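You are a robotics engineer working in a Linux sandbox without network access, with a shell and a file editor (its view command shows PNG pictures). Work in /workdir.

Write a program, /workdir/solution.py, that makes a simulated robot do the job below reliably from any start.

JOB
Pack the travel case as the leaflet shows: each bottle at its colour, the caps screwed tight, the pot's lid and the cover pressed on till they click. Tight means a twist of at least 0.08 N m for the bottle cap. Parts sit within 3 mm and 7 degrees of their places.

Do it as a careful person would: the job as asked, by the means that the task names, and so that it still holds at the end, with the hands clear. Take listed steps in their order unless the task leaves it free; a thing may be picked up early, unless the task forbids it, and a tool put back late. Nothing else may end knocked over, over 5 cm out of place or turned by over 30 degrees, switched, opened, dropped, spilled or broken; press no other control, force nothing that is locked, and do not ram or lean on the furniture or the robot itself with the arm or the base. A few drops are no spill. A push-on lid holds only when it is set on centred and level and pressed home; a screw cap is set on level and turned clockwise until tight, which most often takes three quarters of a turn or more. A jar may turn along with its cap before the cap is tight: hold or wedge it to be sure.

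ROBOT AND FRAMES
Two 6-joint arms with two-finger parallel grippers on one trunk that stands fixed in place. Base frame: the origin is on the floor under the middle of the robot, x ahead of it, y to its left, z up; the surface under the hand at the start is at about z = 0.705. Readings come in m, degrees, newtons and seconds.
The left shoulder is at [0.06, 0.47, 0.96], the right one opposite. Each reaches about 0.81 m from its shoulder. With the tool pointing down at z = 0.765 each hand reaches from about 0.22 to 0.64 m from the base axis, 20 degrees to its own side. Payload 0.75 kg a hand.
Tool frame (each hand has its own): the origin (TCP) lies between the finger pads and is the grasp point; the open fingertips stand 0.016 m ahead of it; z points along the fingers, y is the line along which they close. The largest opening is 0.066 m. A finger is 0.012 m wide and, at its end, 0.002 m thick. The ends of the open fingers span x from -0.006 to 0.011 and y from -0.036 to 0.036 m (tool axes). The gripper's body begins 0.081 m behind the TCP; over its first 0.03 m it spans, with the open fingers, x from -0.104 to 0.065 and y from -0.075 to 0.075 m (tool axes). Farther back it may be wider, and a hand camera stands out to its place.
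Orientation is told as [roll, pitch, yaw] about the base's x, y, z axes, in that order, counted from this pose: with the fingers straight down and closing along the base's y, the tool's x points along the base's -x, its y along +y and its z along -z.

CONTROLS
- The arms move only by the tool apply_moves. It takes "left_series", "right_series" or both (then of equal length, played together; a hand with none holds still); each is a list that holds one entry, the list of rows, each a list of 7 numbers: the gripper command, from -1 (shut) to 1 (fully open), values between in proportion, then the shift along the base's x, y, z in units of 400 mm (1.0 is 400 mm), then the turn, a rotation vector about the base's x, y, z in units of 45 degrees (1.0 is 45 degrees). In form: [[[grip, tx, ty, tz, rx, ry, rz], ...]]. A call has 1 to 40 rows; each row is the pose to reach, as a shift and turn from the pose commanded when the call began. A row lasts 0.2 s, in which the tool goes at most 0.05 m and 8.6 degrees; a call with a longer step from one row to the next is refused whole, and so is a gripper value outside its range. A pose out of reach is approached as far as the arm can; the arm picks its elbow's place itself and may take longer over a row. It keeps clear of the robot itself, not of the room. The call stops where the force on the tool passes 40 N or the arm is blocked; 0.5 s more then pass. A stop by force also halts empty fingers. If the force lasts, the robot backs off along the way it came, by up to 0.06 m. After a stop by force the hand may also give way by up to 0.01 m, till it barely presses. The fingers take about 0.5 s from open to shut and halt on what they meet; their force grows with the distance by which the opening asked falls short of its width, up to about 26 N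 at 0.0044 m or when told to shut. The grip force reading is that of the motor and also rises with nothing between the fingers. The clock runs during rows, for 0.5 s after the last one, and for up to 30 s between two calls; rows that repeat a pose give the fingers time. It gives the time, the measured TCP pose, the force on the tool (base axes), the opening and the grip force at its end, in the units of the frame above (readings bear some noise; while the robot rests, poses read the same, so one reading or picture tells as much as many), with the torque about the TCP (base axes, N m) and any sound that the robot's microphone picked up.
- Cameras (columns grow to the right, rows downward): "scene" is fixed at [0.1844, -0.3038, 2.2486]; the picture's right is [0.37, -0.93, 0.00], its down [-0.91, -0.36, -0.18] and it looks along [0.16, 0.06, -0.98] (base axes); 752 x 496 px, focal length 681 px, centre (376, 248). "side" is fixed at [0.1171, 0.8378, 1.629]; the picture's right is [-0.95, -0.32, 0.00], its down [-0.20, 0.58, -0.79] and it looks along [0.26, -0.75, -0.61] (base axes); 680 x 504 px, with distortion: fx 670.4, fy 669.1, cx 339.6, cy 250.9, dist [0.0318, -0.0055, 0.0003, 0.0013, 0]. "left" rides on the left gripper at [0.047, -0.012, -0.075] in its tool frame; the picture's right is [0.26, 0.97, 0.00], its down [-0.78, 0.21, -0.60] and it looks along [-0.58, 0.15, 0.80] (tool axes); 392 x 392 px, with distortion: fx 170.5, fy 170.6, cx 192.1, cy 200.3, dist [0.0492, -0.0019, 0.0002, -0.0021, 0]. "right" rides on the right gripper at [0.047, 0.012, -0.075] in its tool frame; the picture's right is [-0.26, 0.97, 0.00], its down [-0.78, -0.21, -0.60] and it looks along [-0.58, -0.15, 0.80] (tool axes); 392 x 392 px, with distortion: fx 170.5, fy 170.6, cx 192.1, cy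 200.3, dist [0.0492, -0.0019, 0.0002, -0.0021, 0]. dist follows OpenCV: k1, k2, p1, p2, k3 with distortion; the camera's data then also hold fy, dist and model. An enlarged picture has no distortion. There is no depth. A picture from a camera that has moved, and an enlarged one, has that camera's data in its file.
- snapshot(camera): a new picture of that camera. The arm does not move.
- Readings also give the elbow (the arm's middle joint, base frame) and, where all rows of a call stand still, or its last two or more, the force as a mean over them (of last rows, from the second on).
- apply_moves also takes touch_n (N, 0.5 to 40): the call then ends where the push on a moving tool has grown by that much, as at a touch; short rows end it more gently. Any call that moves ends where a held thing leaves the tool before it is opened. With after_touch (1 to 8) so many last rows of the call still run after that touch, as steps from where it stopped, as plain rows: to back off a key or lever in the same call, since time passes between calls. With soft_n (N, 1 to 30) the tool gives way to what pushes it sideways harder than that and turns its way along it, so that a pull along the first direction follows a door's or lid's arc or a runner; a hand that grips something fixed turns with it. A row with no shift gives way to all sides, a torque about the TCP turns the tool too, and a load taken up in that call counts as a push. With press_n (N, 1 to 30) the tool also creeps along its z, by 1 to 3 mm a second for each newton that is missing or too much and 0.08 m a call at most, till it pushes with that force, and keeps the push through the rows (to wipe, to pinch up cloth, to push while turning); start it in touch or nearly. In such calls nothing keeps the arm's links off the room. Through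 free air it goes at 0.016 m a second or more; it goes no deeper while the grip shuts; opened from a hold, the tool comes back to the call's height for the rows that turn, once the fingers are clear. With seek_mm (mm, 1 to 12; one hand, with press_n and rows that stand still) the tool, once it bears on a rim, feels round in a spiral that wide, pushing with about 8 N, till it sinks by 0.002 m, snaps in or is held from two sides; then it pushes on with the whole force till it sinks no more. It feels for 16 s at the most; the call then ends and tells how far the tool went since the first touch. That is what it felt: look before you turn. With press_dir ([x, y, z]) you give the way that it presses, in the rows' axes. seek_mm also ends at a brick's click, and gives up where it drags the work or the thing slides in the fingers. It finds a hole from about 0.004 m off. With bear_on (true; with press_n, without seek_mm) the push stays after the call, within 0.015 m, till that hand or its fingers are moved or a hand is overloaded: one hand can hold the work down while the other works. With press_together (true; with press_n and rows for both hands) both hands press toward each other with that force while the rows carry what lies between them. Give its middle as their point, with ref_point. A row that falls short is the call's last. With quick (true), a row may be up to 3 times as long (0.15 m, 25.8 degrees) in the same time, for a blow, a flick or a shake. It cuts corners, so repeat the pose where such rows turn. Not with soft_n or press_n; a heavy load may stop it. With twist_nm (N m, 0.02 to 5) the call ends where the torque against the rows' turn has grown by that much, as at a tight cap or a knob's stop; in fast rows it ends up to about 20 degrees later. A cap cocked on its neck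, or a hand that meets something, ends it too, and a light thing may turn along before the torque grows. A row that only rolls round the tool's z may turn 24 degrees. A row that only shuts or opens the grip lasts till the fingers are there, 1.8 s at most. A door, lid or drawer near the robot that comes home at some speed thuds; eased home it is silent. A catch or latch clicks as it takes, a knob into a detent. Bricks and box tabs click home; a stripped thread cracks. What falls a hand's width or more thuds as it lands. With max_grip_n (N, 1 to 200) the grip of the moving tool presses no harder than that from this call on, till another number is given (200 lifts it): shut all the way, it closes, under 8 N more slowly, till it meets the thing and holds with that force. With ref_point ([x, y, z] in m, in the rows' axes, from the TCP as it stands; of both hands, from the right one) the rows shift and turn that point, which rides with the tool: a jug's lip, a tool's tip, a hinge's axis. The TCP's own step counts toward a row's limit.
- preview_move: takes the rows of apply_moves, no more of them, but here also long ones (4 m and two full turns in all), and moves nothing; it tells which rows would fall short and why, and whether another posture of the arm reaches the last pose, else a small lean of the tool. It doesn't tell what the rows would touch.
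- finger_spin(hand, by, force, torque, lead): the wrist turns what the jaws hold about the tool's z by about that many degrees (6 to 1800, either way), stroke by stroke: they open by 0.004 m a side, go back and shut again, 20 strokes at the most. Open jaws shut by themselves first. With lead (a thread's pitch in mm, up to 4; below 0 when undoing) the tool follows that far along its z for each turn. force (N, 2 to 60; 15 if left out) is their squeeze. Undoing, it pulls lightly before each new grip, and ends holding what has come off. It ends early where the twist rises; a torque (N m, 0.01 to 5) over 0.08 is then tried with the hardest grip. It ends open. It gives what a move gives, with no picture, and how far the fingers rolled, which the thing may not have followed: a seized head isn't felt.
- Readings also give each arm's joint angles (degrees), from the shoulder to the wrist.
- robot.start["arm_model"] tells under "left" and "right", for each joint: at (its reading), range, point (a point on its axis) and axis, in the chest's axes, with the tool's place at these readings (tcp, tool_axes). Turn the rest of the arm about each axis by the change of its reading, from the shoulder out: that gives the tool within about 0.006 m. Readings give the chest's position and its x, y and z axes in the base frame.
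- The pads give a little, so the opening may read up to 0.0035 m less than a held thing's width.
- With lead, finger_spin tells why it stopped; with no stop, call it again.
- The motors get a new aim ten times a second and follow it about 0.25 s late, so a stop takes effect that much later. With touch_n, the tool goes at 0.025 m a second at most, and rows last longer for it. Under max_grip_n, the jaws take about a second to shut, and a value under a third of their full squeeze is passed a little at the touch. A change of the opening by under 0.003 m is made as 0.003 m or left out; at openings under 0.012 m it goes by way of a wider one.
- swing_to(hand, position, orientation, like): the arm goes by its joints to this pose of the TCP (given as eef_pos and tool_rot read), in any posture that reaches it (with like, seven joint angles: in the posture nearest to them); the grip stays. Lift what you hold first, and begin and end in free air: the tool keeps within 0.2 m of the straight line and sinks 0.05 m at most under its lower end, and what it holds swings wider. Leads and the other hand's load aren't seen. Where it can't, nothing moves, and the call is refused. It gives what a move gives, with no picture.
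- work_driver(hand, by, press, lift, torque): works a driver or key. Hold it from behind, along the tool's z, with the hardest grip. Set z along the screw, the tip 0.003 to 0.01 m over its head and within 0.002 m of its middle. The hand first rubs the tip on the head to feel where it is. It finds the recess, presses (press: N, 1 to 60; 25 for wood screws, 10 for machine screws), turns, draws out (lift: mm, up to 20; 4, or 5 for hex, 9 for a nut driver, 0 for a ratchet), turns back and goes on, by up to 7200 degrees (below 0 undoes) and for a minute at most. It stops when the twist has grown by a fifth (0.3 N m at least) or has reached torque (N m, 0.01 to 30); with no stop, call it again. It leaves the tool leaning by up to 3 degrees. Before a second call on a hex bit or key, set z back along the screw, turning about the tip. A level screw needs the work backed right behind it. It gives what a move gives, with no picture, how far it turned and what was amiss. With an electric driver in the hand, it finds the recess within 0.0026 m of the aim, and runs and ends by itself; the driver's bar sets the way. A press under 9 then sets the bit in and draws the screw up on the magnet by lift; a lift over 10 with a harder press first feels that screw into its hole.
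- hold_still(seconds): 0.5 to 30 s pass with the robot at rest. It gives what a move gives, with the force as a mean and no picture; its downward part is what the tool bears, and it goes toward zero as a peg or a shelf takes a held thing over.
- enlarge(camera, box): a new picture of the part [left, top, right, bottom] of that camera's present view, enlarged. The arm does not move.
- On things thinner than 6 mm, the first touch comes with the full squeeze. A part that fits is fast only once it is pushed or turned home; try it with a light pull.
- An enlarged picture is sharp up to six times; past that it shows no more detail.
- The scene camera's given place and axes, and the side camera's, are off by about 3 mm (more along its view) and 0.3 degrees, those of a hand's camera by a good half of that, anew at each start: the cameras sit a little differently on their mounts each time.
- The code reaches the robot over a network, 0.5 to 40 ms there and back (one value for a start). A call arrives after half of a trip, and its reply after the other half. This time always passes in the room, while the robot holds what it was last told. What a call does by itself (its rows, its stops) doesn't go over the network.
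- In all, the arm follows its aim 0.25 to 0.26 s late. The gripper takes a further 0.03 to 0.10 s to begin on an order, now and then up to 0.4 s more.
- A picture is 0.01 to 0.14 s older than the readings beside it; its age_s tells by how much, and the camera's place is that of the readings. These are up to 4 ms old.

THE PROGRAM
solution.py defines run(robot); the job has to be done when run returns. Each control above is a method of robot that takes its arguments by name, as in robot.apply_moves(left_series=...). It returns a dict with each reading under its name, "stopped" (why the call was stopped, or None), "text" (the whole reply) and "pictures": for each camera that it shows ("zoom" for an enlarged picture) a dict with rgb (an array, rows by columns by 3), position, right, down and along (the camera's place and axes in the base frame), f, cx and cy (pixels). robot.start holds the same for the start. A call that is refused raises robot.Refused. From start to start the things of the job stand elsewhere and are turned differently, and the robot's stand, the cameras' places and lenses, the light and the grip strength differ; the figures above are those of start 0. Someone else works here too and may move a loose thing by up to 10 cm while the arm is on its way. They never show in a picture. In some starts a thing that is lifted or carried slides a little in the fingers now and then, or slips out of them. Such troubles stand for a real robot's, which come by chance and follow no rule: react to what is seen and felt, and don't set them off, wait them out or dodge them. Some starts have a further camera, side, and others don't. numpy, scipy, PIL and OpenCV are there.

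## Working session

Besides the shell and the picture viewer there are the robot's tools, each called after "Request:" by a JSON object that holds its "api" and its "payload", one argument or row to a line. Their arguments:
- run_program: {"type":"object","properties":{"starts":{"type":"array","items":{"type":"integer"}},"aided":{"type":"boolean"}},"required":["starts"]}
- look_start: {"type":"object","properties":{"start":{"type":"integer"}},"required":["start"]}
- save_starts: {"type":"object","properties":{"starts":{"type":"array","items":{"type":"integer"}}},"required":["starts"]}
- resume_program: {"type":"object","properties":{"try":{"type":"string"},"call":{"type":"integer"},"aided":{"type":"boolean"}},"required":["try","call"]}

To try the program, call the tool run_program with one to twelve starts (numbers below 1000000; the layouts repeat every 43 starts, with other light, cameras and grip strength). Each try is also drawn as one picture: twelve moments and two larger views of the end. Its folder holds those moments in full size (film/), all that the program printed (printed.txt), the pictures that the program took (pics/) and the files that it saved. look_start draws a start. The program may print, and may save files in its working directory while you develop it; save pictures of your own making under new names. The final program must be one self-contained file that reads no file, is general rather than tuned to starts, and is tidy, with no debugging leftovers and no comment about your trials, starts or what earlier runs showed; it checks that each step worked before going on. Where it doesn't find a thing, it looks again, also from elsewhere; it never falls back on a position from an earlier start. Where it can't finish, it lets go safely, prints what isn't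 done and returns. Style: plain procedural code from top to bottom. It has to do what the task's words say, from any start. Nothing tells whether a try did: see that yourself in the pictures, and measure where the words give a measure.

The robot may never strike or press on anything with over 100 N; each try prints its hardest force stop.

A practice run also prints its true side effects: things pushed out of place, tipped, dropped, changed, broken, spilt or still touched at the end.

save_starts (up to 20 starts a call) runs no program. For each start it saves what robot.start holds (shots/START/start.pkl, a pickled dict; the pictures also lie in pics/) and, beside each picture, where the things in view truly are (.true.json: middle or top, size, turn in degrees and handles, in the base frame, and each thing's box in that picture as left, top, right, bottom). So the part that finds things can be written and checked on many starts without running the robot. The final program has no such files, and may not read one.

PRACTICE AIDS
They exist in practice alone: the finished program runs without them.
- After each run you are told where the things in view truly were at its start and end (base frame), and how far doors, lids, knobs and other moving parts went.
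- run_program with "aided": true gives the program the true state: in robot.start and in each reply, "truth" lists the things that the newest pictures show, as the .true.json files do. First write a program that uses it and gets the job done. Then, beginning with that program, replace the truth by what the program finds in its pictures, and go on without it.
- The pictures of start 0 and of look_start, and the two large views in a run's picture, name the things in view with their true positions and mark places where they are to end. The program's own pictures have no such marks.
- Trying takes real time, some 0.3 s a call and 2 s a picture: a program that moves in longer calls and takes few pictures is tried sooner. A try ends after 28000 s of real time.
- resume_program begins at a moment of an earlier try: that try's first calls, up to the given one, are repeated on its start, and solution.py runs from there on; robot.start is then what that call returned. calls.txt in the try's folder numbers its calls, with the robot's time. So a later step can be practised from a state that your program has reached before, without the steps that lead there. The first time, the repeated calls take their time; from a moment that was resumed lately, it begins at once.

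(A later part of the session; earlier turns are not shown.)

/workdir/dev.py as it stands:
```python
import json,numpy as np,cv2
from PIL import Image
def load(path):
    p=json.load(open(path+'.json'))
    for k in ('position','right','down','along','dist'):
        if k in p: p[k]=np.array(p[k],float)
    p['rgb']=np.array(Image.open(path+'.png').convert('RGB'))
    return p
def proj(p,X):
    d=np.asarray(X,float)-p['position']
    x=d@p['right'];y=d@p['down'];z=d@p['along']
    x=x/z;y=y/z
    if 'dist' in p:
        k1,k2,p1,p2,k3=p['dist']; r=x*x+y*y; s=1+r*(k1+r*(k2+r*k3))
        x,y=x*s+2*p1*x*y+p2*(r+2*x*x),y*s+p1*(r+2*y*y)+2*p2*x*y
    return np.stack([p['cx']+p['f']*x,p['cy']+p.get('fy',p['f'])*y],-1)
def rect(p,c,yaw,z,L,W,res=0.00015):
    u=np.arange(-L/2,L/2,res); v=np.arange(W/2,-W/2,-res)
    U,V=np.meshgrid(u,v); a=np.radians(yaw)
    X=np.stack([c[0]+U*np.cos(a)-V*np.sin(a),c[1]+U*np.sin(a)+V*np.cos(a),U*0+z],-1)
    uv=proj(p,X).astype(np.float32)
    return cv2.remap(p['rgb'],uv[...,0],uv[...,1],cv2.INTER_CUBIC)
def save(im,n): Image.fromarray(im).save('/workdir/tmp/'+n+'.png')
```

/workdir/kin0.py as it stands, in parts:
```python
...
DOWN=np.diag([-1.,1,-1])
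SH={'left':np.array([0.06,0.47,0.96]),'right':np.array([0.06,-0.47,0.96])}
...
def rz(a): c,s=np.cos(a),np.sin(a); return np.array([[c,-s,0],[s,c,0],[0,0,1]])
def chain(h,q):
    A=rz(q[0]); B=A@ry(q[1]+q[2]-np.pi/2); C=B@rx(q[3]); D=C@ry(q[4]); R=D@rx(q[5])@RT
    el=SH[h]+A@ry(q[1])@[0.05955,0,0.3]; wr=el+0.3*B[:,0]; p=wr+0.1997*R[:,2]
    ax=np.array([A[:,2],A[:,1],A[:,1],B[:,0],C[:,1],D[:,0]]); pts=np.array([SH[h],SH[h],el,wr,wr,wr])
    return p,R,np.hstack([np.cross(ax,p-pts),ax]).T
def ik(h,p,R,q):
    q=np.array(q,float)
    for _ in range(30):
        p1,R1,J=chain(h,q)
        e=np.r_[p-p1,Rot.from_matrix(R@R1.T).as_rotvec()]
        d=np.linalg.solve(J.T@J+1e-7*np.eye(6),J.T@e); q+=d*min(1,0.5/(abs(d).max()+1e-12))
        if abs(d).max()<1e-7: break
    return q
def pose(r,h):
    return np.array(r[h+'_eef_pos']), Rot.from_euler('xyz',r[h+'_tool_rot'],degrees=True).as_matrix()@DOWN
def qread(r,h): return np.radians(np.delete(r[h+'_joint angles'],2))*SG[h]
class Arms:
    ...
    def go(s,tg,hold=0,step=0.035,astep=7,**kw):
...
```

View /workdir/tmp/a.png

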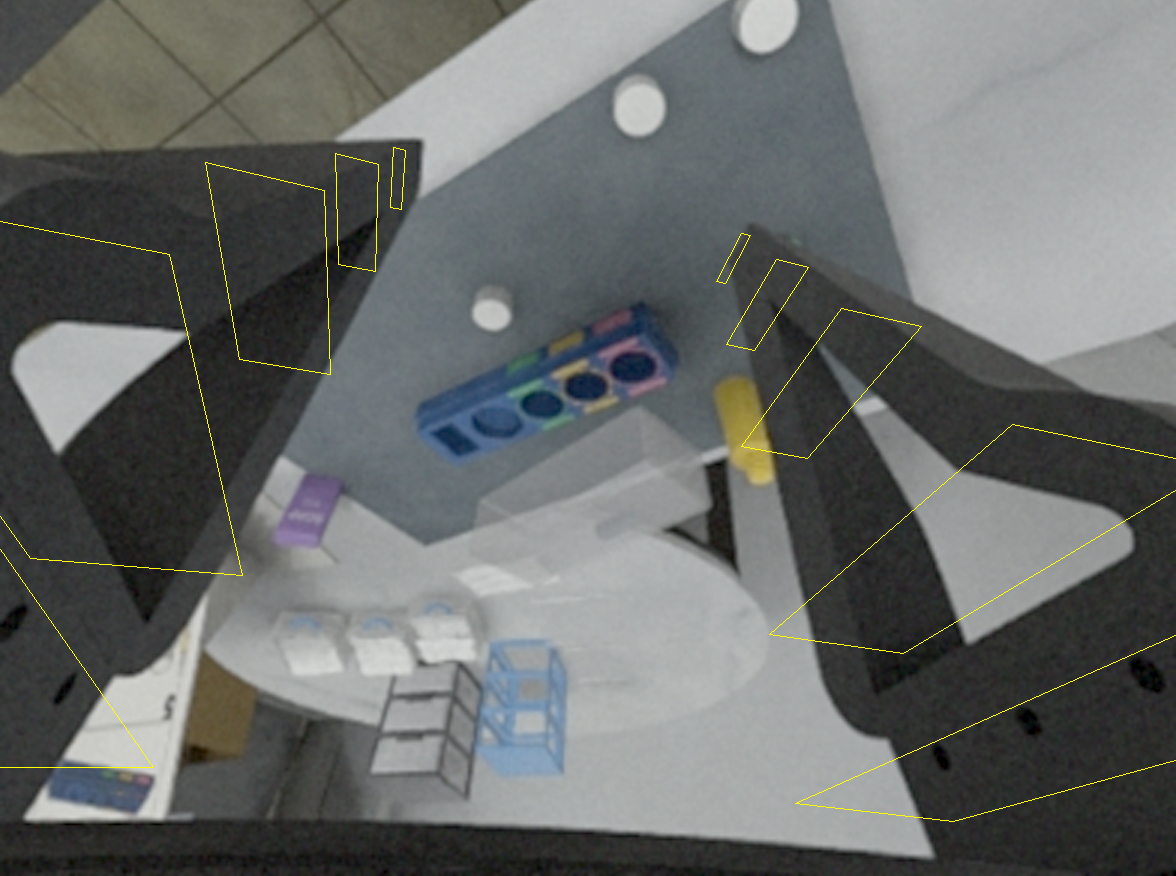

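```bash
cd /workdir; cat > vis0.py <<'EOF'
import numpy as np, cv2
from scipy.spatial.transform import Rotation as Rot
from kin0 import *
HUES={'blue':(125,24,0.30),'pink':(20,20,0.25),'purple':(66,18,0.22),'yellow':(-82,13,0.55),'orange':(-50,14,0.5),'green':(-148,24,0.35)}
def turn(v): return Rot.from_rotvec(v).as_matrix()
def view_of(pic):
    img=pic['rgb'].astype(np.float32); f=pic['f']
    if 'dist' in pic:
        K=np.array([[f,0,pic['cx']],[0,pic['fy'],pic['cy']],[0,0,1]]); K2=K.copy(); K2[1,1]=f
        m=cv2.initUndistortRectifyMap(K,np.array(pic['dist']),None,K2,img.shape[1::-1],cv2.CV_32FC1)
        img=cv2.remap(img,*m,cv2.INTER_CUBIC,borderMode=cv2.BORDER_CONSTANT)
    R=Rot.from_matrix(np.array([pic['right'],pic['down'],pic['along']]).T).as_matrix()
    return dict(img=np.clip(img,0,255),f=f,c=np.array([pic['cx'],pic['cy']])-PIX,p=np.array(pic['position']),R=R)
PIX=0.5
def project(v,X):
    d=(X-v['p'])@v['R']; z=np.maximum(d[...,2:],1e-3)
    return v['c']+v['f']*d[...,:2]/z
def sample(img,uv):
    uv=uv.astype(np.float32); s=uv.shape[:-1]; uv=uv.reshape(-1,s[-1],2)
    return cv2.remap(img,uv[...,0],uv[...,1],cv2.INTER_LINEAR).reshape(s+img.shape[2:])
def likeness(c,kind,level=60):
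    l=np.log(c+4); u=l[...,0]-l[...,1]; w=l[...,2]-l[...,1]; sat=np.hypot(u,w); g=c[...,1]/level
    if kind in HUES:
        h,wd,s=HUES[kind]; d=(np.degrees(np.arctan2(w,u))-h+180)%360-180
        return np.exp(-(d/wd/1.3)**4)*np.clip((sat/s-0.65)/0.6,0,1)
    if kind=='white': return np.clip((g-1.25)/0.6,0,1)*np.clip((0.35-sat)/0.1,0,1)
    if kind=='board': return np.clip((1.6-g)/0.3,0,1)*np.clip((0.4-sat)/0.1,0,1)*np.clip((g-0.45)/0.15,0,1)
def hull(v,V):
    uv=project(v,V); k=cv2.convexHull(uv.astype(np.float32),returnPoints=False)[:,0]
    return V[k],uv[k]
def rim(v,V,gap=4):
    H,uv=hull(v,V); H=np.vstack([H,H[:1]]); uv=np.vstack([uv,uv[:1]]); d=np.diff(uv,axis=0); L=np.linalg.norm(d,axis=1); s=np.r_[0,np.cumsum(L)]
    t=np.linspace(0,s[-1],int(np.clip(s[-1]/gap,24,200)),endpoint=False); i=np.searchsorted(s,t,'right')-1; w=((t-s[i])/L[i])[:,None]
    return H[i]*(1-w)+H[i+1]*w, np.c_[d[i,1],-d[i,0]]/L[i,None]
def normals(v,P,T):
    d=project(v,P+T*1e-4)-project(v,P); d/=np.linalg.norm(d,axis=1,keepdims=True)+1e-12
    return np.c_[-d[:,1],d[:,0]]
def rect_edges(c,a,b,z,gap):
    P=[];T=[]
    K=np.array([[-a,-b],[a,-b],[a,b],[-a,b],[-a,-b]])+c
    for i in range(4):
        d=K[i+1]-K[i]; L=np.linalg.norm(d); n=max(1,int(L/gap))
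        for t in (np.arange(n)+0.5)/n: P.append(np.r_[K[i]+t*d,z]); T.append(np.r_[d/L,0])
    return np.array(P),np.array(T)
def ring(r,z,n=40):
    a=np.arange(n)*2*np.pi/n; return np.c_[r*np.cos(a),r*np.sin(a),np.full(n,z)]
def box(a,b,z0,z1): return np.array([[x,y,z] for x in (-a,a) for y in (-b,b) for z in (z0,z1)])
def edges(v,P,N,kind,reach,mask=None):
    uv=project(v,P); h,w=v['img'].shape[:2]; s=np.arange(-reach-3,reach+3.01,0.5)
    ok=((P-v['p'])@v['R'][:,2]>0.02)&(uv>3).all(1)&(uv<[w-4,h-4]).all(1)
    if mask is not None and ok.any(): ok[ok]=sample(mask,uv[ok][None])[0]==0
    if not ok.any(): return np.zeros((0,3)),np.zeros((0,2)),np.zeros((0,2)),0
    P,N,uv=P[ok],N[ok],uv[ok]; T=N[:,::-1]*[1,-1]
    C=sum(sample(v['img'],(uv+k*T)[:,None]+s[:,None]*N[:,None]) for k in (-1,0,1))/3
    I=(C[:,:-12]+C[:,1:-11]+C[:,2:-10]+C[:,3:-9])/4; O=(C[:,12:]+C[:,11:-1]+C[:,10:-2]+C[:,9:-3])/4
    G=np.linalg.norm(C[:,8:-4]-C[:,4:-8],axis=2)/(np.linalg.norm(I+O,axis=2)/2+20)
    peak=np.ones(G.shape,bool); peak[:,1:]&=G[:,1:]>=G[:,:-1]; peak[:,:-1]&=G[:,:-1]>=G[:,1:]; peak[:,[0,-1]]=False
    lv=v.get('level',60)
    S=peak*G/(G+0.1)*(G>0.04)*np.clip(likeness(I,kind,lv)-0.8*likeness(O,kind,lv),0,1)*np.exp(-0.5*(s[6:-6]/reach)**2)
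    j=S.argmax(1); n=np.arange(len(j)); good=S[n,j]>0.08; j=np.clip(j,1,G.shape[1]-2)
    a,b,c=G[n,j-1],G[n,j],G[n,j+1]; off=s[6:-6][j]+0.25*np.clip((a-c)/(a-2*b+c-1e-9),-1,1)
    return P[good],N[good],(uv+off[:,None]*N)[good],len(P)
def slope(v,P,N):
    d=(P-v['p'])@v['R']; g=np.c_[N,-(N*d[:,:2]).sum(1)/d[:,2]]*v['f']/d[:,2:]
    return g@v['R'].T
def thing_edges(v,t,reach,mask=None):
    R,p=t['R'],t['p']; out=[]
    if t['name']=='board':
        P,T=rect_edges([0,0],0.26,0.16,0.0,0.008); P=P@R.T+p; T=T@R.T
        P[:,2]-=0.006*(((v['p']-P)*np.cross(T,[0,0,1])).sum(1)>0)
        out.append(edges(v,P,normals(v,P,T),'board',reach,mask))
    elif t['name']=='case':
        for x,col in ((-0.079,'pink'),(-0.041,'yellow'),(-0.003,'green')):
            for y in (-0.0214,0.0214):
                P,T=rect_edges([x,y],0.014,0.00225,0.030,0.003); P=P@R.T+p
                out.append(edges(v,P,normals(v,P,T@R.T),col,reach,mask))
        out.append(edges(v,*rim(v,np.vstack([box(.104,.028,0,0.02),box(.1002,.0243,0.02,0.03)])@R.T+p),'blue',reach,mask))
    else:
        out.append(edges(v,*rim(v,t['V']@R.T+p),t['kind'],reach,mask))
    return [np.vstack([o[i] for o in out]) for i in range(3)]+[sum(o[3] for o in out)]
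def robust(J,r,H0,b0,scale):
    x=np.zeros(J.shape[1])
    for k in (4,2,1,1,1):
        w=1/(1+((r-J@x)/(scale*k))**2)**2/0.5**2
        H=J.T@(J*w[:,None])+H0; x=np.linalg.solve(H,J.T@(w*r)+b0)
    return x,H,(abs(r-J@x)<1).sum()
def fit_thing(views,t,sig,reaches=(10,5,3,2)):
    for reach in reaches:
        J=[];r=[];n=0
        for v in views:
            P,N,U,k=thing_edges(v,t,reach); g=slope(v,P,N); n+=k
            J.append(np.c_[g,np.cross(P-t['p'],g)]); r.append(((U-project(v,P))*N).sum(1))
        x,H,m=robust(np.vstack(J),np.hstack(r),np.diag(1/np.array(sig)**2),0,reach/3)
        t['p']=t['p']+x[:3]; t['R']=turn(x[3:])@t['R']
    return m,n
def finger_mask(v,p,R,width=0.066):
    m=np.zeros(v['img'].shape[:2],np.uint8)
    for sg in (1,-1):
        V=np.array([[x*a,sg*(width/2+y),z] for z,x,th in ((0.02,0.008,0.005),(-0.03,0.02,0.03),(-0.06,0.028,0.05)) for a in (1,-1) for y in (-0.004,th)])
        cv2.fillConvexPoly(m,hull(v,V@R.T+p)[1].astype(np.int32),1)
    return m
def fit_view(v,things,pivot,mask,reaches=(8,5,3,2)):
    tot=np.zeros(6); H0=np.diag(1/np.array([.02]*3+[.1]*3)**2)
    for reach in reaches:
        E=[thing_edges(v,t,reach,mask) for t in things]; P,N,U=[np.vstack([e[i] for e in E]) for i in range(3)]; g=slope(v,P,N)
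        x,H,m=robust(-np.c_[g,np.cross(P-pivot,g)],((U-project(v,P))*N).sum(1),H0,-H0@tot,reach/3); tot+=x
        v['p']=pivot+x[:3]+turn(x[3:])@(v['p']-pivot); v['R']=turn(x[3:])@v['R']; pivot=pivot+x[:3]
    return m,sum(e[3] for e in E),H,U
def coarse(v,things,pivot,mask):
    pts=[]
    for t in things:
        if t['name']=='board':
            P,T=rect_edges([0,0],0.26,0.16,0.0,0.02); n=np.cross(T,[0,0,1])
            pts+= [((P-n*0.008)@t['R'].T+t['p'],'board',1),((P+n*0.008)@t['R'].T+t['p'],'white',1)]
        elif t['name']=='case': pts.append((rect_edges([0,0],0.1,0.022,0.025,0.01)[0]@t['R'].T+t['p'],'blue',1))
        else: pts.append(((t['V'][::8]*[.5,.5,1])@t['R'].T+t['p'],t['kind'],1))
    maps={k:cv2.GaussianBlur(likeness(v['img'],k,v.get('level',60)).astype(np.float32),(0,0),2.5) for k in {q[1] for q in pts}}
    for k in maps: maps[k]=np.where(mask>0,0,maps[k]-0.4).astype(np.float32)
    a=np.radians(np.arange(-7.5,7.6,1.5)); Rs=Rot.from_rotvec(np.stack(np.meshgrid(a,a,a),-1).reshape(-1,3)).as_matrix()
    S=sum(sample(maps[k],project(v,(P-pivot)@Rs+pivot)).sum(1) for P,k,w in pts)
    Rb=Rs[S.argmax()]; v['p']=pivot+Rb@(v['p']-pivot); v['R']=Rb@v['R']
def level(v,board,mask=None):
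    X=np.stack(np.meshgrid(np.linspace(-.23,.23,24),np.linspace(-.13,.13,14),[0]),-1).reshape(-1,3)@board['R'].T+board['p']
    uv=project(v,X); h,w=v['img'].shape[:2]; ok=(uv>2).all(1)&(uv<[w-3,h-3]).all(1)
    if mask is not None: ok&=sample(mask,uv[None])[0]==0
    if ok.sum()>5: v['level']=np.median(sample(v['img'],uv[ok][None])[0,:,1])
EOF
cat > an2.py <<'EOF'
from vis0 import *
import json,sys
from dev import save
np.set_printoptions(precision=2,suppress=True,linewidth=170)
res={}
for s in (0,6,14,16):
    d=pickle.load(open(f'runs/006_start{s}/data.pkl','rb'))
    th={}
    for c in ('scene','left','right'):
        for t in json.load(open(f'shots/{s}/pics/000_{c}.true.json'))['things']: th[t['name'],tuple(t['centre'])]=t
    things=[]
    for (n,c),t in th.items():
        if 'wipe' in n: continue
        T=dict(p=np.array([c[0],c[1],0.711]),R=rz(np.radians(t['yaw'])))
        if 'board' in n: T['name']='board'; board=T
        elif n=='travel case': T['name']='case'
        elif n=='bottle cap': T.update(name='cap',kind='white',V=np.vstack([ring(.0125,0),ring(.0125,.0175),ring(.012,.018)]))
        elif n=='pot lid': T.update(name='lid',kind='orange',V=np.vstack([ring(.019,0),ring(.019,.012),ring(.018,.013)]))
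        elif 'soap' in n: T.update(name='soap',kind='purple',V=box(.011,.018,0,.056))
        else: continue
        things.append(T)
    Z=[view_of(x[1]) for x in d[1:5]]
    for v in Z: level(v,board)
    for t in things:
        p0=t['p']; m=fit_thing(Z,t,[.01,.01,1e-6,1e-6,1e-6,.05 if t['name'] in('board','case','soap') else 1e-6],(14,8,4,2,2)); print(s,t['name'],m,(t['p']-p0)*1000)
    ims=[]
    for h,pic,r,cmd in d[5:]:
        v=view_of(pic); p,R=pose(r,h); mask=finger_mask(v,p,R); level(v,board,mask)
        R0,p0=v['R'],v['p']
        coarse(v,things,p,mask); m,n,H,U=fit_view(v,things,p,mask,(10,8,5,3,2,2))
        dR=v['R']@R0.T; dp=v['p']+dR@(p-p0)-p; sd=np.sqrt(np.diag(np.linalg.inv(H)))
        q=ik(h,p,R,qread(r,h))
        res.setdefault((s,h),[]).append((q,ik(h,*cmd,q),dp,Rot.from_matrix(dR).as_rotvec(),H,m/n))
        if s==0: print(h,np.degrees(q).round(0),m,n,dp*1000,np.degrees(Rot.from_matrix(dR).as_rotvec()),'sd %.2f %.2f'%(sd[:3].max()*1000,np.degrees(sd[3:].max())))
pickle.dump(res,open('tmp/err.pkl','wb'))
EOF
python3 an2.py
```

```text
0 case (np.int64(682), 1083) [ 0.46 -5.99 -0.  ]
0 soap (np.int64(76), 104) [ 0.44 -5.53 -0.  ]
0 cap (np.int64(76), 93) [-0.05 -6.94 -0.  ]
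0 cap (np.int64(24), 32) [-0.24 -6.82 -0.  ]
0 cap (np.int64(25), 32) [ 0.3  -7.11 -0.  ]
0 lid (np.int64(38), 48) [ 0.66 -6.54 -0.  ]
0 board (np.int64(216), 320) [ 0.72 -7.49  0.  ]
left [-47.  33.  74.   1.  73. -90.] 141 230 [ -1.57 -14.44   1.41] [-2.25 -1.32 -1.86] sd 0.60 0.18
left [-61.  27.  78.  -1.  76. -17.] 267 373 [ -8.5  -15.56  -0.25] [-2.42 -1.78 -2.06] sd 0.46 0.13
left [-56.  28.  68. -11.  65. -98.] 249 369 [ -6.39 -13.83   3.2 ] [-2.07 -3.18 -1.5 ] sd 0.52 0.10
left [-64.  37.  61.  -1.  83.  17.] 215 295 [ -8.93 -14.29  -0.5 ] [-2.51 -1.76 -1.97] sd 0.57 0.13
left [-58.  27.  75.   0.  79. -78.] 156 191 [ -6.57 -17.83   0.23] [-2.02 -1.8  -2.06] sd 0.72 0.15
left [-44.  64.  15.  -6. 110.  14.] 200 331 [ -0.29 -13.75  -1.89] [-2.79 -1.01 -1.58] sd 0.42 0.12
left [-63.  30.  66.   1.  86. -89.] 167 197 [ -7.1  -19.13  -0.62] [-2.07 -1.58 -2.11] sd 0.80 0.14
left [-56.  32.  74.   1.  74. -83.] 183 234 [ -5.53 -16.66   0.93] [-2.06 -1.92 -2.06] sd 0.53 0.12
left [-65.  33.  69.   9.  78. -78.] 185 218 [ -7.91 -18.46  -0.33] [-1.76 -1.26 -2.45] sd 0.56 0.12
left [ -58.   46.   49.    1.   85. -107.] 193 284 [ -3.16 -16.61   1.26] [-2.17 -1.26 -2.07] sd 0.54 0.16
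left [-54.  44.  53.  -0.  85. -46.] 180 242 [ -6.32 -17.01   1.05] [-1.93 -2.01 -2.05] sd 0.55 0.14
left [-51.  45.  50.   1.  91. -68.] 194 280 [ -4.48 -16.73   0.57] [-2.06 -1.68 -2.04] sd 0.50 0.12
left [-49.  51.  34.  -1.  95.  -3.] 176 305 [ -5.74 -13.     1.1 ] [-2.43 -1.86 -1.98] sd 0.52 0.13
left [-53.  22.  83.  -1.  77. -13.] 201 308 [ -8.42 -16.01  -0.54] [-2.16 -2.33 -1.97] sd 0.59 0.15
left [-45.  45.  52.  -6.  99. -61.] 98 159 [ -7.97 -23.48  -3.59] [-0.21 -2.78 -2.12] sd 0.79 0.22
left [-47.  44.  49.  -1.  90.  -9.] 155 254 [ -4.24 -12.98   0.22] [-2.5  -1.57 -1.85] sd 0.64 0.17
left [-53.  36.  63.   0.  83. -83.] 227 328 [ -3.25 -17.15   1.22] [-2.06 -1.45 -1.96] sd 0.58 0.16
left [-62.  44.  56.  19.  95.  18.] 317 441 [ -8.93 -14.75  -3.21] [-1.91 -0.8  -2.89] sd 0.30 0.08
left [-62.  44.  58.   1.  79. -72.] 157 225 [ -6.26 -17.45   0.82] [-2.2  -1.51 -2.05] sd 0.56 0.16
left [-41.  50.  47.  -1.  84.  32.] 101 344 [-6.5  -2.12  1.71] [-5.67 -3.1  -1.89] sd 0.56 0.14
left [-56.  42.  62.   9.  75. -22.] 172 279 [ -7.65 -15.69   1.05] [-1.92 -1.6  -2.42] sd 0.32 0.12
left [-62.  50.  37.   1.  93. -95.] 180 231 [ -5.85 -17.81  -0.07] [-2.1  -1.7  -2.15] sd 0.51 0.14
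right [ 41.  48.  49.   1.  84. -43.] 201 336 [ 2.71 -8.76  1.96] [-0.49  1.09 -2.22] sd 0.34 0.10
right [ 52.  17.  98.   1.  66. -21.] 190 269 [ 2.51 -9.18  0.44] [-0.44  0.53 -2.1 ] sd 0.38 0.08
right [ 34.  53.  40.  -2. 101.  69.] 177 274 [ -1.44 -10.02   4.74] [-0.57 -0.11 -2.22] sd 0.44 0.13
right [ 38.  31.  84.   1.  67. -25.] 191 302 [ 1.98 -8.16  1.73] [-0.66  0.84 -2.14] sd 0.28 0.08
right [37. 30. 83. -1. 69. 84.] 188 263 [ 1.97 -7.94  1.35] [-1.19  0.98 -2.1 ] sd 0.32 0.10
right [ 29.  22.  92.  10.  65. -31.] 182 337 [ 2.12 -8.08  1.39] [-0.6   1.37 -1.83] sd 0.37 0.08
right [46. 16. 95.  0. 69. 26.] 198 313 [  2.08 -10.67   0.55] [-0.37  0.5  -2.11] sd 0.57 0.11
right [35. 44. 40. -1. 96. 77.] 182 309 [-1.3 -9.4  2.7] [-0.63  0.43 -2.26] sd 0.49 0.10
right [ 39.  46.  47.   9. 102. -41.] 187 280 [ 2.03 -8.94  4.37] [-1.42  0.68 -1.83] sd 0.50 0.13
right [58. 24. 92. -1. 66. 89.] 151 178 [ 1.68 -8.44 -0.57] [-1.05  0.25 -2.31] sd 0.71 0.13
right [51. 27. 75. -1. 79. 94.] 234 316 [ 0.16 -9.36  1.43] [-0.7   0.35 -2.16] sd 0.48 0.11
right [45. 23. 81.  3. 90. 58.] 165 195 [ 1.37 -8.56  1.72] [-1.46  0.29 -2.1 ] sd 0.84 0.18
right [ 42.  40.  49.   1.  91. -24.] 235 352 [ 2.43 -9.29  2.9 ] [-0.61  0.86 -2.18] sd 0.45 0.09
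right [52. 21. 91.  0. 70. 29.] 263 400 [  1.99 -10.68   0.78] [-0.42  0.5  -2.09] sd 0.38 0.09
right [ 48.   9. 112.  -7.  54. -26.] 213 352 [ 2.81 -8.49 -0.38] [-0.15  0.52 -2.25] sd 0.35 0.08
right [ 50.  14. 101.   0.  65.  12.] 237 378 [ 1.96 -9.3  -0.52] [-0.48  0.3  -2.08] sd 0.51 0.12
right [ 41.  49.  32.   1.  99. -22.] 229 375 [ 2.36 -9.56  2.6 ] [-0.56  0.93 -2.15] sd 0.46 0.10
right [45. 22. 90. 11. 79.  4.] 214 348 [ 1.02 -9.01  1.09] [-1.3   0.35 -1.83] sd 0.52 0.14
right [51. 18. 93.  0. 70. 41.] 213 306 [  1.85 -10.56   0.78] [-0.51  0.45 -2.13] sd 0.55 0.11
right [ 34.  25.  83.   1.  72. -49.] 192 319 [ 2.14 -8.49  1.92] [-0.57  0.94 -2.17] sd 0.43 0.10
right [45. 22. 91.  9. 76.  7.] 219 349 [ 0.61 -8.4   0.46] [-1.28  0.22 -1.92] sd 0.59 0.14
right [ 40.  22.  90.   1.  70. -48.] 191 304 [ 1.85 -8.82  1.5 ] [-0.55  0.78 -2.24] sd 0.43 0.11
6 case (np.int64(778), 1234) [-0.63 -2.   -0.  ]
6 soap (np.int64(11), 102) [ 6.85 -0.04 -0.  ]
6 cap (np.int64(37), 50) [ -3.89 -10.77  -0.  ]
6 cap (np.int64(3), 32) [ 6.8  -1.59 -0.  ]
6 cap (np.int64(27), 45) [-4.42 -8.74 -0.  ]
6 lid (np.int64(45), 45) [ -0.51 -14.4   -0.  ]
6 board (np.int64(44), 299) [2.03 0.95 0.  ]
14 case (np.int64(975), 1177) [ 4.47 -7.71 -0.  ]
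14 soap (np.int64(96), 102) [ 4.44 -7.69 -0.  ]
14 cap (np.int64(36), 66) [ 1.27 -3.72 -0.  ]
14 cap (np.int64(18), 34) [ 1.31 -2.46 -0.  ]
14 cap (np.int64(39), 72) [ 1.85 -0.3  -0.  ]
14 lid (np.int64(43), 47) [ 3.83 -8.19 -0.  ]
14 board (np.int64(213), 290) [ 4.12 -8.18  0.  ]
16 case (np.int64(682), 1008) [ 1.46  0.66 -0.  ]
16 soap (np.int64(81), 94) [ 0.99  1.   -0.  ]
16 cap (np.int64(43), 67) [ 2.31  3.64 -0.  ]
16 cap (np.int64(29), 39) [ 0.89  0.78 -0.  ]
16 cap (np.int64(65), 80) [ 1.31  0.46 -0.  ]
16 lid (np.int64(42), 54) [ 1.59  0.92 -0.  ]
16 board (np.int64(155), 270) [ 1.58 -0.18 -0.  ]
```

```bash
cd /workdir; python3 - <<'EOF'
import re
s=open('an2.py').read()
s=s.replace("""    for t in things:
        p0=t['p']; m=""","""    case=[t for t in things if t['name']=='case'][0]; best=None
    for dx in (-.012,-.006,0,.006,.012):
      for dy in (-.012,-.006,0,.006,.012):
        c=dict(case); c['p']=c['p']+[dx,dy,0]; m=fit_thing(Z,c,[.01,.01,1e-6,1e-6,1e-6,.05],(8,4,2))[0]
        if best is None or m>best[0]: best=(m,c['p']-case['p'])
    for t in things: t['p']=t['p']+best[1]
    print(s,best)
    for t in things:
        p0=t['p']; m=""").replace("if s==0: print","if s==-1: print").replace("; print(s,t['name'],m,(t['p']-p0)*1000)","; print('  ',t['name'],int(m[0]),m[1],(t['p']-p0)*1000,end='')")
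s=s.replace("    ims=[]","    for t in things: t['p']=t['p']-best[1]\n    print()")
open('an2.py','w').write(s)
EOF
python3 an2.py
cat > an3.py <<'EOF'
from vis0 import *
from scipy.optimize import least_squares
np.set_printoptions(precision=2,suppress=True,linewidth=190)
res=pickle.load(open('tmp/err.pkl','rb'))
def grav(q):
    a=q[1]+0.196; b=q[1]+q[2]; R=chain('left',q)[1]; A=rz(q[0]); zt=A.T@R[:,2]
    t5=zt[0]*0.1*0.9; t3=t5+np.sin(b)*0.3*1.25; t2=t3+np.sin(a)*0.306*1.9
    return np.array([0,t2,t3,0,t5,0])
for key,D in res.items():
    h=key[1]; D=[d for d in D if d[5]>0.5]
    def resid(x,mode,full=False):
        out=[];raw=[]
        for q,qc,dp,dr,H,_ in D:
            p,R,J=chain(h,q); dq=x[:6].copy()
            if 'g' in mode: dq=dq+grav(q)*np.array([0,x[12],x[13],0,x[14],0])
            if 'b' in mode: dq=dq+x[15:21]*np.clip((qc-q-np.radians([0,0,-.7,0,.2,0]))/np.radians([.15,1,.4,.2,.3,.2]),-1,1)
            e=J@dq; e[:3]+=R@x[6:9]+x[9:12]
            if 't' in mode: e[3:]+=R@x[21:24]
            if 'w' in mode: e[3:]+=x[24:27]; e[:3]+=np.cross(x[24:27],p-SH[h])
            d=np.r_[dp,dr]-e; raw.append(d)
            C=np.linalg.inv(H)+np.diag([.0005]*3+[.002]*3)**2
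            out.append(np.linalg.cholesky(np.linalg.inv(C)).T@d)
        if full: return np.array(raw)
        return np.r_[np.hstack(out),x/0.05]
    for mode in ('','g','b','gb','gbt','gbtw'):
        o=least_squares(resid,np.zeros(27),args=(mode,),loss='soft_l1'); x=o.x; raw=resid(x,mode,True)
        md=np.median(abs(raw),0)*1.48
        print(key,len(D),mode.ljust(4),'cost %.0f'%o.cost,md[:3]*1000,np.degrees(md[3:]),end=' ')
        if mode in('gb',): print('\n     dq',np.degrees(x[:6]),'mount',x[6:9]*1000,'world',x[9:12]*1000,'g',np.degrees(x[12:15]),'b',np.degrees(x[15:21]),end='')
        print()
EOF
python3 an3.py
```

```text
0 (np.int64(682), array([ 0.  , -0.01, -0.  ]))
   case 682 1083 [ 0.    0.01 -0.  ]   soap 76 104 [-0.02  0.47 -0.  ]   cap 76 93 [-0.51 -0.95 -0.  ]   cap 24 32 [-0.7  -0.83 -0.  ]   cap 25 32 [-0.16 -1.11 -0.  ]   lid 38 48 [ 0.2  -0.55 -0.  ]   board 216 320 [ 0.26 -1.49  0.  ]
6 (np.int64(1031), array([-0.  , -0.01, -0.  ]))
   case 1023 1220 [ 0.01 -0.09 -0.  ]   soap 95 102 [-0.34  0.18 -0.  ]   cap 37 50 [-3.26  2.42 -0.  ]   cap 14 32 [-4.48  2.88 -0.  ]   cap 27 45 [-3.8   4.45 -0.  ]   lid 45 45 [ 0.12 -1.21  0.  ]   board 140 297 [ 2.75 -0.39  0.  ]
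14 (np.int64(982), array([ 0.  , -0.01, -0.  ]))
   case 974 1177 [ 0.   -0.07 -0.  ]   soap 96 102 [-0.03 -0.05 -0.  ]   cap 36 66 [-3.2   3.93 -0.  ]   cap 20 34 [-0.54  0.81 -0.  ]   cap 45 72 [-0.54  0.89 -0.  ]   lid 43 47 [-0.64 -0.54 -0.  ]   board 174 290 [ 0.29 -0.38  0.  ]
16 (np.int64(690), array([ 0.,  0., -0.]))
   case 681 1008 [ 0.    0.01 -0.  ]   soap 81 94 [-0.48  0.35 -0.  ]   cap 43 67 [ 0.85  2.99 -0.  ]   cap 29 39 [-0.57  0.13 -0.  ]   cap 65 80 [-0.15 -0.19 -0.  ]   lid 42 54 [ 0.12  0.27 -0.  ]   board 156 270 [ 0.12 -0.83 -0.  ]
(0, 'left') 22      cost 87 [0.88 1.11 1.1 ] [0.25 0.26 0.08] 
(0, 'left') 22 g    cost 86 [0.86 1.11 1.15] [0.25 0.26 0.08] 
(0, 'left') 22 b    cost 85 [0.92 1.22 0.91] [0.21 0.29 0.1 ] 
(0, 'left') 22 gb   cost 84 [0.91 1.2  1.02] [0.2  0.28 0.1 ] 
     dq [ 0.08 -0.96  1.16  0.3  -2.79  2.09] mount [ 0.75 -2.19 -4.  ] world [-11.48  -3.28  -6.4 ] g [ 0.26 -1.19  0.98] b [-0.03  0.03  0.02 -0.01  0.07 -0.02]
(0, 'left') 22 gbt  cost 81 [1.02 0.99 1.09] [0.15 0.3  0.07] 
(0, 'left') 22 gbtw cost 70 [0.66 0.84 0.72] [0.16 0.16 0.07] 
(0, 'right') 22      cost 50 [0.7  0.64 0.63] [0.3  0.28 0.06] 
(0, 'right') 22 g    cost 49 [0.69 0.48 0.57] [0.3  0.26 0.07] 
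(0, 'right') 22 b    cost 46 [0.62 0.52 0.61] [0.31 0.17 0.09] 
(0, 'right') 22 gb   cost 45 [0.61 0.56 0.58] [0.29 0.16 0.09] 
     dq [-0.02 -0.49 -0.32 -0.06  1.62  2.16] mount [ 0.21 -1.14  0.09] world [ 3.47  0.61 -4.24] g [-0.1   0.21 -3.27] b [-0.04 -0.03 -0.   -0.11 -0.06 -0.06]
(0, 'right') 22 gbt  cost 42 [0.68 0.56 0.58] [0.31 0.13 0.06] 
(0, 'right') 22 gbtw cost 40 [0.65 0.63 0.6 ] [0.2  0.14 0.06] 
(6, 'left') 10      cost 95 [1.8  3.84 1.32] [1.1  0.65 0.15] 
(6, 'left') 10 g    cost 93 [1.8  3.46 1.41] [1.07 0.56 0.17] 
(6, 'left') 10 b    cost 89 [1.97 4.12 1.12] [1.07 0.53 0.18] 
(6, 'left') 10 gb   cost 87 [1.9  3.76 1.28] [1.06 0.46 0.16] 
     dq [-0.65  1.46  0.45  1.92  0.31 -2.23] mount [0.37 1.93 6.37] world [-0.38  1.65  9.78] g [-1.67 -0.95  1.35] b [0.13 0.08 0.18 0.06 0.21 0.07]
(6, 'left') 10 gbt  cost 86 [1.99 4.02 1.19] [0.97 0.5  0.19] 
(6, 'left') 10 gbtw cost 84 [1.96 4.19 1.35] [0.94 0.43 0.16] 
(6, 'right') 18      cost 249 [3.34 1.31 1.84] [0.47 0.97 0.14] 
(6, 'right') 18 g    cost 245 [3.43 1.49 2.08] [0.44 1.04 0.17] 
(6, 'right') 18 b    cost 248 [3.39 1.5  1.85] [0.45 0.96 0.17] 
(6, 'right') 18 gb   cost 242 [3.67 1.6  1.89] [0.43 1.05 0.16] 
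     dq [-0.17  0.98 -0.49  2.6   1.54 -0.5 ] mount [-1.63  0.36 -9.67] world [ 0.23 -8.52 -7.05] g [-1.01 -2.99 -0.78] b [-0.05  0.03 -0.1   0.01 -0.05 -0.03]
(6, 'right') 18 gbt  cost 239 [2.95 1.58 2.27] [0.39 0.76 0.16] 
(6, 'right') 18 gbtw cost 239 [2.92 1.57 2.27] [0.38 0.77 0.16] 
(14, 'left') 22      cost 66 [0.52 0.66 0.61] [0.2  0.21 0.08] 
(14, 'left') 22 g    cost 65 [0.51 0.66 0.64] [0.19 0.22 0.08] 
(14, 'left') 22 b    cost 58 [0.42 0.65 0.62] [0.17 0.1  0.06] 
(14, 'left') 22 gb   cost 58 [0.4  0.63 0.68] [0.17 0.11 0.06] 
     dq [ 0.13 -1.13  0.36 -0.74  0.54  2.67] mount [ 0.17  0.28 -0.32] world [ 4.25  0.51 -3.9 ] g [ 0.08  0.79 -0.62] b [-0.01 -0.    0.01 -0.14  0.01 -0.01]
(14, 'left') 22 gbt  cost 56 [0.37 0.66 0.65] [0.13 0.12 0.07] 
(14, 'left') 22 gbtw cost 54 [0.38 0.66 0.69] [0.15 0.13 0.09] 
(14, 'right') 22      cost 121 [0.77 0.9  0.86] [0.43 0.18 0.11] 
(14, 'right') 22 g    cost 115 [0.61 0.77 0.73] [0.31 0.14 0.13] 
(14, 'right') 22 b    cost 119 [0.75 0.81 0.74] [0.4  0.17 0.13] 
(14, 'right') 22 gb   cost 111 [0.79 0.75 0.96] [0.29 0.16 0.14] 
     dq [-1.03  1.52 -0.54  2.78 -1.35  0.62] mount [ 0.37 -0.62 -0.19] world [-7.88 -2.37  1.65] g [-1.59  0.5  -1.37] b [-0.02  0.06 -0.01 -0.03  0.02 -0.04]
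(14, 'right') 22 gbt  cost 109 [0.68 0.64 0.9 ] [0.28 0.14 0.12] 
(14, 'right') 22 gbtw cost 103 [0.52 0.81 0.59] [0.15 0.13 0.12] 
(16, 'left') 22      cost 124 [0.87 0.78 1.59] [0.43 0.46 0.15] 
(16, 'left') 22 g    cost 116 [1.08 0.58 1.62] [0.33 0.42 0.16] 
(16, 'left') 22 b    cost 111 [0.68 0.7  1.21] [0.33 0.54 0.13] 
(16, 'left') 22 gb   cost 104 [0.87 0.59 1.23] [0.31 0.5  0.13] 
     dq [-1.47  1.14  0.86  3.39  2.58 -1.26] mount [ 0.44  1.5  -4.16] world [ 5.45  1.81 -4.96] g [-0.3  -5.48 -4.17] b [-0.02 -0.11  0.01 -0.06  0.15  0.03]
(16, 'left') 22 gbt  cost 94 [0.96 0.98 1.3 ] [0.16 0.36 0.14] 
(16, 'left') 22 gbtw cost 81 [0.84 0.59 0.71] [0.17 0.35 0.07] 
(16, 'right') 22      cost 86 [1.41 0.7  0.95] [0.29 0.41 0.08] 
(16, 'right') 22 g    cost 85 [1.3  0.74 0.92] [0.32 0.41 0.07] 
(16, 'right') 22 b    cost 80 [1.39 0.6  0.68] [0.26 0.44 0.1 ] 
(16, 'right') 22 gb   cost 80 [1.35 0.66 0.68] [0.26 0.44 0.1 ] 
     dq [ 0.24  0.26 -0.16 -0.36  1.32  0.82] mount [-0.7  -1.13  4.12] world [ 5.07 -0.34  3.95] g [-0.21  0.41 -0.86] b [ 0.01 -0.06 -0.1  -0.07 -0.08  0.02]
(16, 'right') 22 gbt  cost 67 [1.23 0.48 0.6 ] [0.17 0.3  0.07] 
(16, 'right') 22 gbtw cost 66 [1.24 0.46 0.74] [0.16 0.26 0.07] 
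```

```bash
cd /workdir
cp kin0.py solution.py; cat >> solution.py <<'EOF'
def run(robot):
    a=Arms(robot); data={}
    a.go({'left':(np.array([0.2,0.3,1.2]),DOWN),'right':(np.array([0.2,-0.4,1.2]),DOWN)})
    pic=robot.snapshot(camera='side')['pictures']['side']
    for t in robot.snapshot(camera='scene')['truth']:
        if any(k in t['name'] for k in ('wipe','board','leaf')): continue
        for off in ([0] if t['size'][0]<0.1 else [-0.08,0,0.08]):
            y=np.radians(t['yaw']); d=np.array(t['centre'])+off*np.array([np.cos(y),np.sin(y),0])-pic['position']
            u=pic['cx']+pic['f']*(d@pic['right'])/(d@pic['along']); v=pic['cy']+pic['f']*(d@pic['down'])/(d@pic['along'])
            try: data[t['name'],tuple(t['centre']),off]=(t,robot.enlarge(camera='side',box=[int(u-56),int(v-42),int(u+56),int(v+42)])['pictures']['zoom'])
            except robot.Refused as e: print(e)
    pickle.dump(data,open('data.pkl','wb'))
EOF
```

```text
(no output)
```

Request:
{"api": "run_program", "payload": {
  "starts": [29,23],
  "aided": true
}}

```text
start 29: the program ran to its end; ended at 3 s after 18 calls; force stops 0; side effects: none; picture: runs/007_start29/film.png
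truly, at the start (base frame, m): travel case middle [0.424, -0.083, 0.726], turned -90.0 degrees; pink travel bottle middle [0.564, 0.097, 0.75], turned 74.0 degrees; yellow travel bottle middle [0.51, 0.027, 0.75], turned 29.0 degrees; green travel bottle middle [0.466, 0.096, 0.75], turned -2.0 degrees; travel cream pot middle [0.284, -0.15, 0.729], turned -49.0 degrees; guest soap middle [0.459, -0.283, 0.739], turned -34.0 degrees; bottle cap middle [0.302, -0.063, 0.72], turned 48.0 degrees; bottle cap middle [0.329, 0.011, 0.72], turned -121.0 degrees; bottle cap middle [0.302, 0.164, 0.72], turned 44.0 degrees; pot lid middle [0.35, -0.323, 0.717], turned 42.0 degrees; clear case cover middle [0.577, -0.129, 0.739], turned 155.0 degrees; travel kit board middle [0.419, -0.083, 0.708], turned -90.0 degrees; cotton wipe middle [0.69, -0.283, 0.707], its own corners [[0.649, -0.333, 0.706], [0.714, -0.339, 0.708], [0.731, -0.232, 0.706], [0.665, -0.226, 0.707]], 100% lying open; travel case leaflet middle [0.405, -0.6, 0.838], turned -108.0 degrees
truly, at the end (base frame, m): travel case middle [0.424, -0.083, 0.726], turned -90.0 degrees; pink travel bottle middle [0.564, 0.097, 0.75], turned 74.0 degrees; yellow travel bottle middle [0.51, 0.027, 0.75], turned 29.0 degrees; green travel bottle middle [0.466, 0.096, 0.75], turned -2.0 degrees; travel cream pot middle [0.284, -0.15, 0.729], turned -49.0 degrees; guest soap middle [0.459, -0.283, 0.739], turned -34.0 degrees; bottle cap middle [0.302, -0.063, 0.72], turned 48.0 degrees; bottle cap middle [0.329, 0.011, 0.72], turned -121.0 degrees; bottle cap middle [0.302, 0.164, 0.72], turned 44.0 degrees; pot lid middle [0.35, -0.323, 0.717], turned 42.0 degrees; clear case cover middle [0.577, -0.129, 0.739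], turned 155.0 degrees

start 23: the program ran to its end; ended at 3 s after 18 calls; force stops 0; side effects: none; picture: runs/007_start23/film.png
truly, at the start (base frame, m): travel case middle [0.454, -0.013, 0.726], turned 104.0 degrees; pink travel bottle middle [0.58, 0.235, 0.75], turned 18.0 degrees; yellow travel bottle middle [0.561, 0.113, 0.75], turned 81.0 degrees; green travel bottle middle [0.471, 0.21, 0.75], turned 75.0 degrees; travel cream pot middle [0.333, -0.135, 0.729], turned 106.0 degrees; guest soap middle [0.31, 0.017, 0.739], turned -162.0 degrees; bottle cap middle [0.365, 0.049, 0.72], turned -165.0 degrees; bottle cap middle [0.339, 0.159, 0.72], turned 62.0 degrees; bottle cap middle [0.417, 0.206, 0.72], turned -116.0 degrees; pot lid middle [0.401, -0.191, 0.717], turned 95.0 degrees; clear case cover middle [0.581, -0.102, 0.759], turned -89.0 degrees; travel kit board middle [0.461, 0.032, 0.708], turned -89.0 degrees
truly, at the end (base frame, m): travel case middle [0.454, -0.013, 0.726], turned 104.0 degrees; pink travel bottle middle [0.58, 0.235, 0.75], turned 18.0 degrees; yellow travel bottle middle [0.561, 0.113, 0.75], turned 81.0 degrees; green travel bottle middle [0.471, 0.21, 0.75], turned 75.0 degrees; travel cream pot middle [0.333, -0.135, 0.729], turned 106.0 degrees; guest soap middle [0.31, 0.017, 0.739], turned -162.0 degrees; bottle cap middle [0.365, 0.049, 0.72], turned -165.0 degrees; bottle cap middle [0.339, 0.159, 0.72], turned 62.0 degrees; bottle cap middle [0.417, 0.206, 0.72], turned -116.0 degrees; pot lid middle [0.401, -0.191, 0.717], turned 95.0 degrees; clear case cover middle [0.581, -0.102, 0.759], turned -89.0 degrees
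```

```bash
cd /workdir; cat > an4.py <<'EOF'
from vis0 import *
from dev import save
def upright(v,c,W,z0,z1,res=0.0002):
    e=v['p']-c; a=np.array([-e[1],e[0],0]); a/=np.linalg.norm(a)
    U,Z=np.meshgrid(np.arange(-W/2,W/2,res),np.arange(z1,z0,-res))
    X=c+U[...,None]*a+Z[...,None]*[0,0,1]
    im=sample(v['img'],project(v,X)); 
    return (255*(im/255)**0.7).astype(np.uint8), np.degrees(np.arctan2(e[2],np.hypot(*e[:2])))
for s in (29,23):
    d=pickle.load(open(f'runs/007_start{s}/data.pkl','rb')); ims=[]; big=[]
    for k,(t,p) in d.items():
        if t['size'][0]<0.1:
            if 'green' in k[0] or 'yellow' in k[0]: continue
            im,el=upright(view_of(p),np.r_[t['centre'][:2],0.711],0.056,-0.016,0.094); ims.append(im); print(k[0],el)
        else: big.append((255*(p['rgb']/255)**0.7).astype(np.uint8))
    save(np.hstack(ims[:3]+ims[-3:]),f'a{s}'); save(cv2.resize(np.vstack([np.hstack(big[:3]),np.hstack(big[3:])]),None,fx=.85,fy=.85,interpolation=cv2.INTER_AREA),f'b{s}')
EOF
python3 an4.py
```

```text
pink travel bottle 32.0273592523245
travel cream pot 23.233154482587096
guest soap 25.568029922779747
bottle cap 24.081227675307346
bottle cap 24.99715891957212
bottle cap 24.7047070577868
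pot lid 23.084407139220346
pink travel bottle 27.44880030406088
travel cream pot 22.038696534647773
guest soap 25.99928634907925
bottle cap 26.338091040658078
bottle cap 30.27782242074897
bottle cap 30.437586054121894
pot lid 20.4994041616475
```

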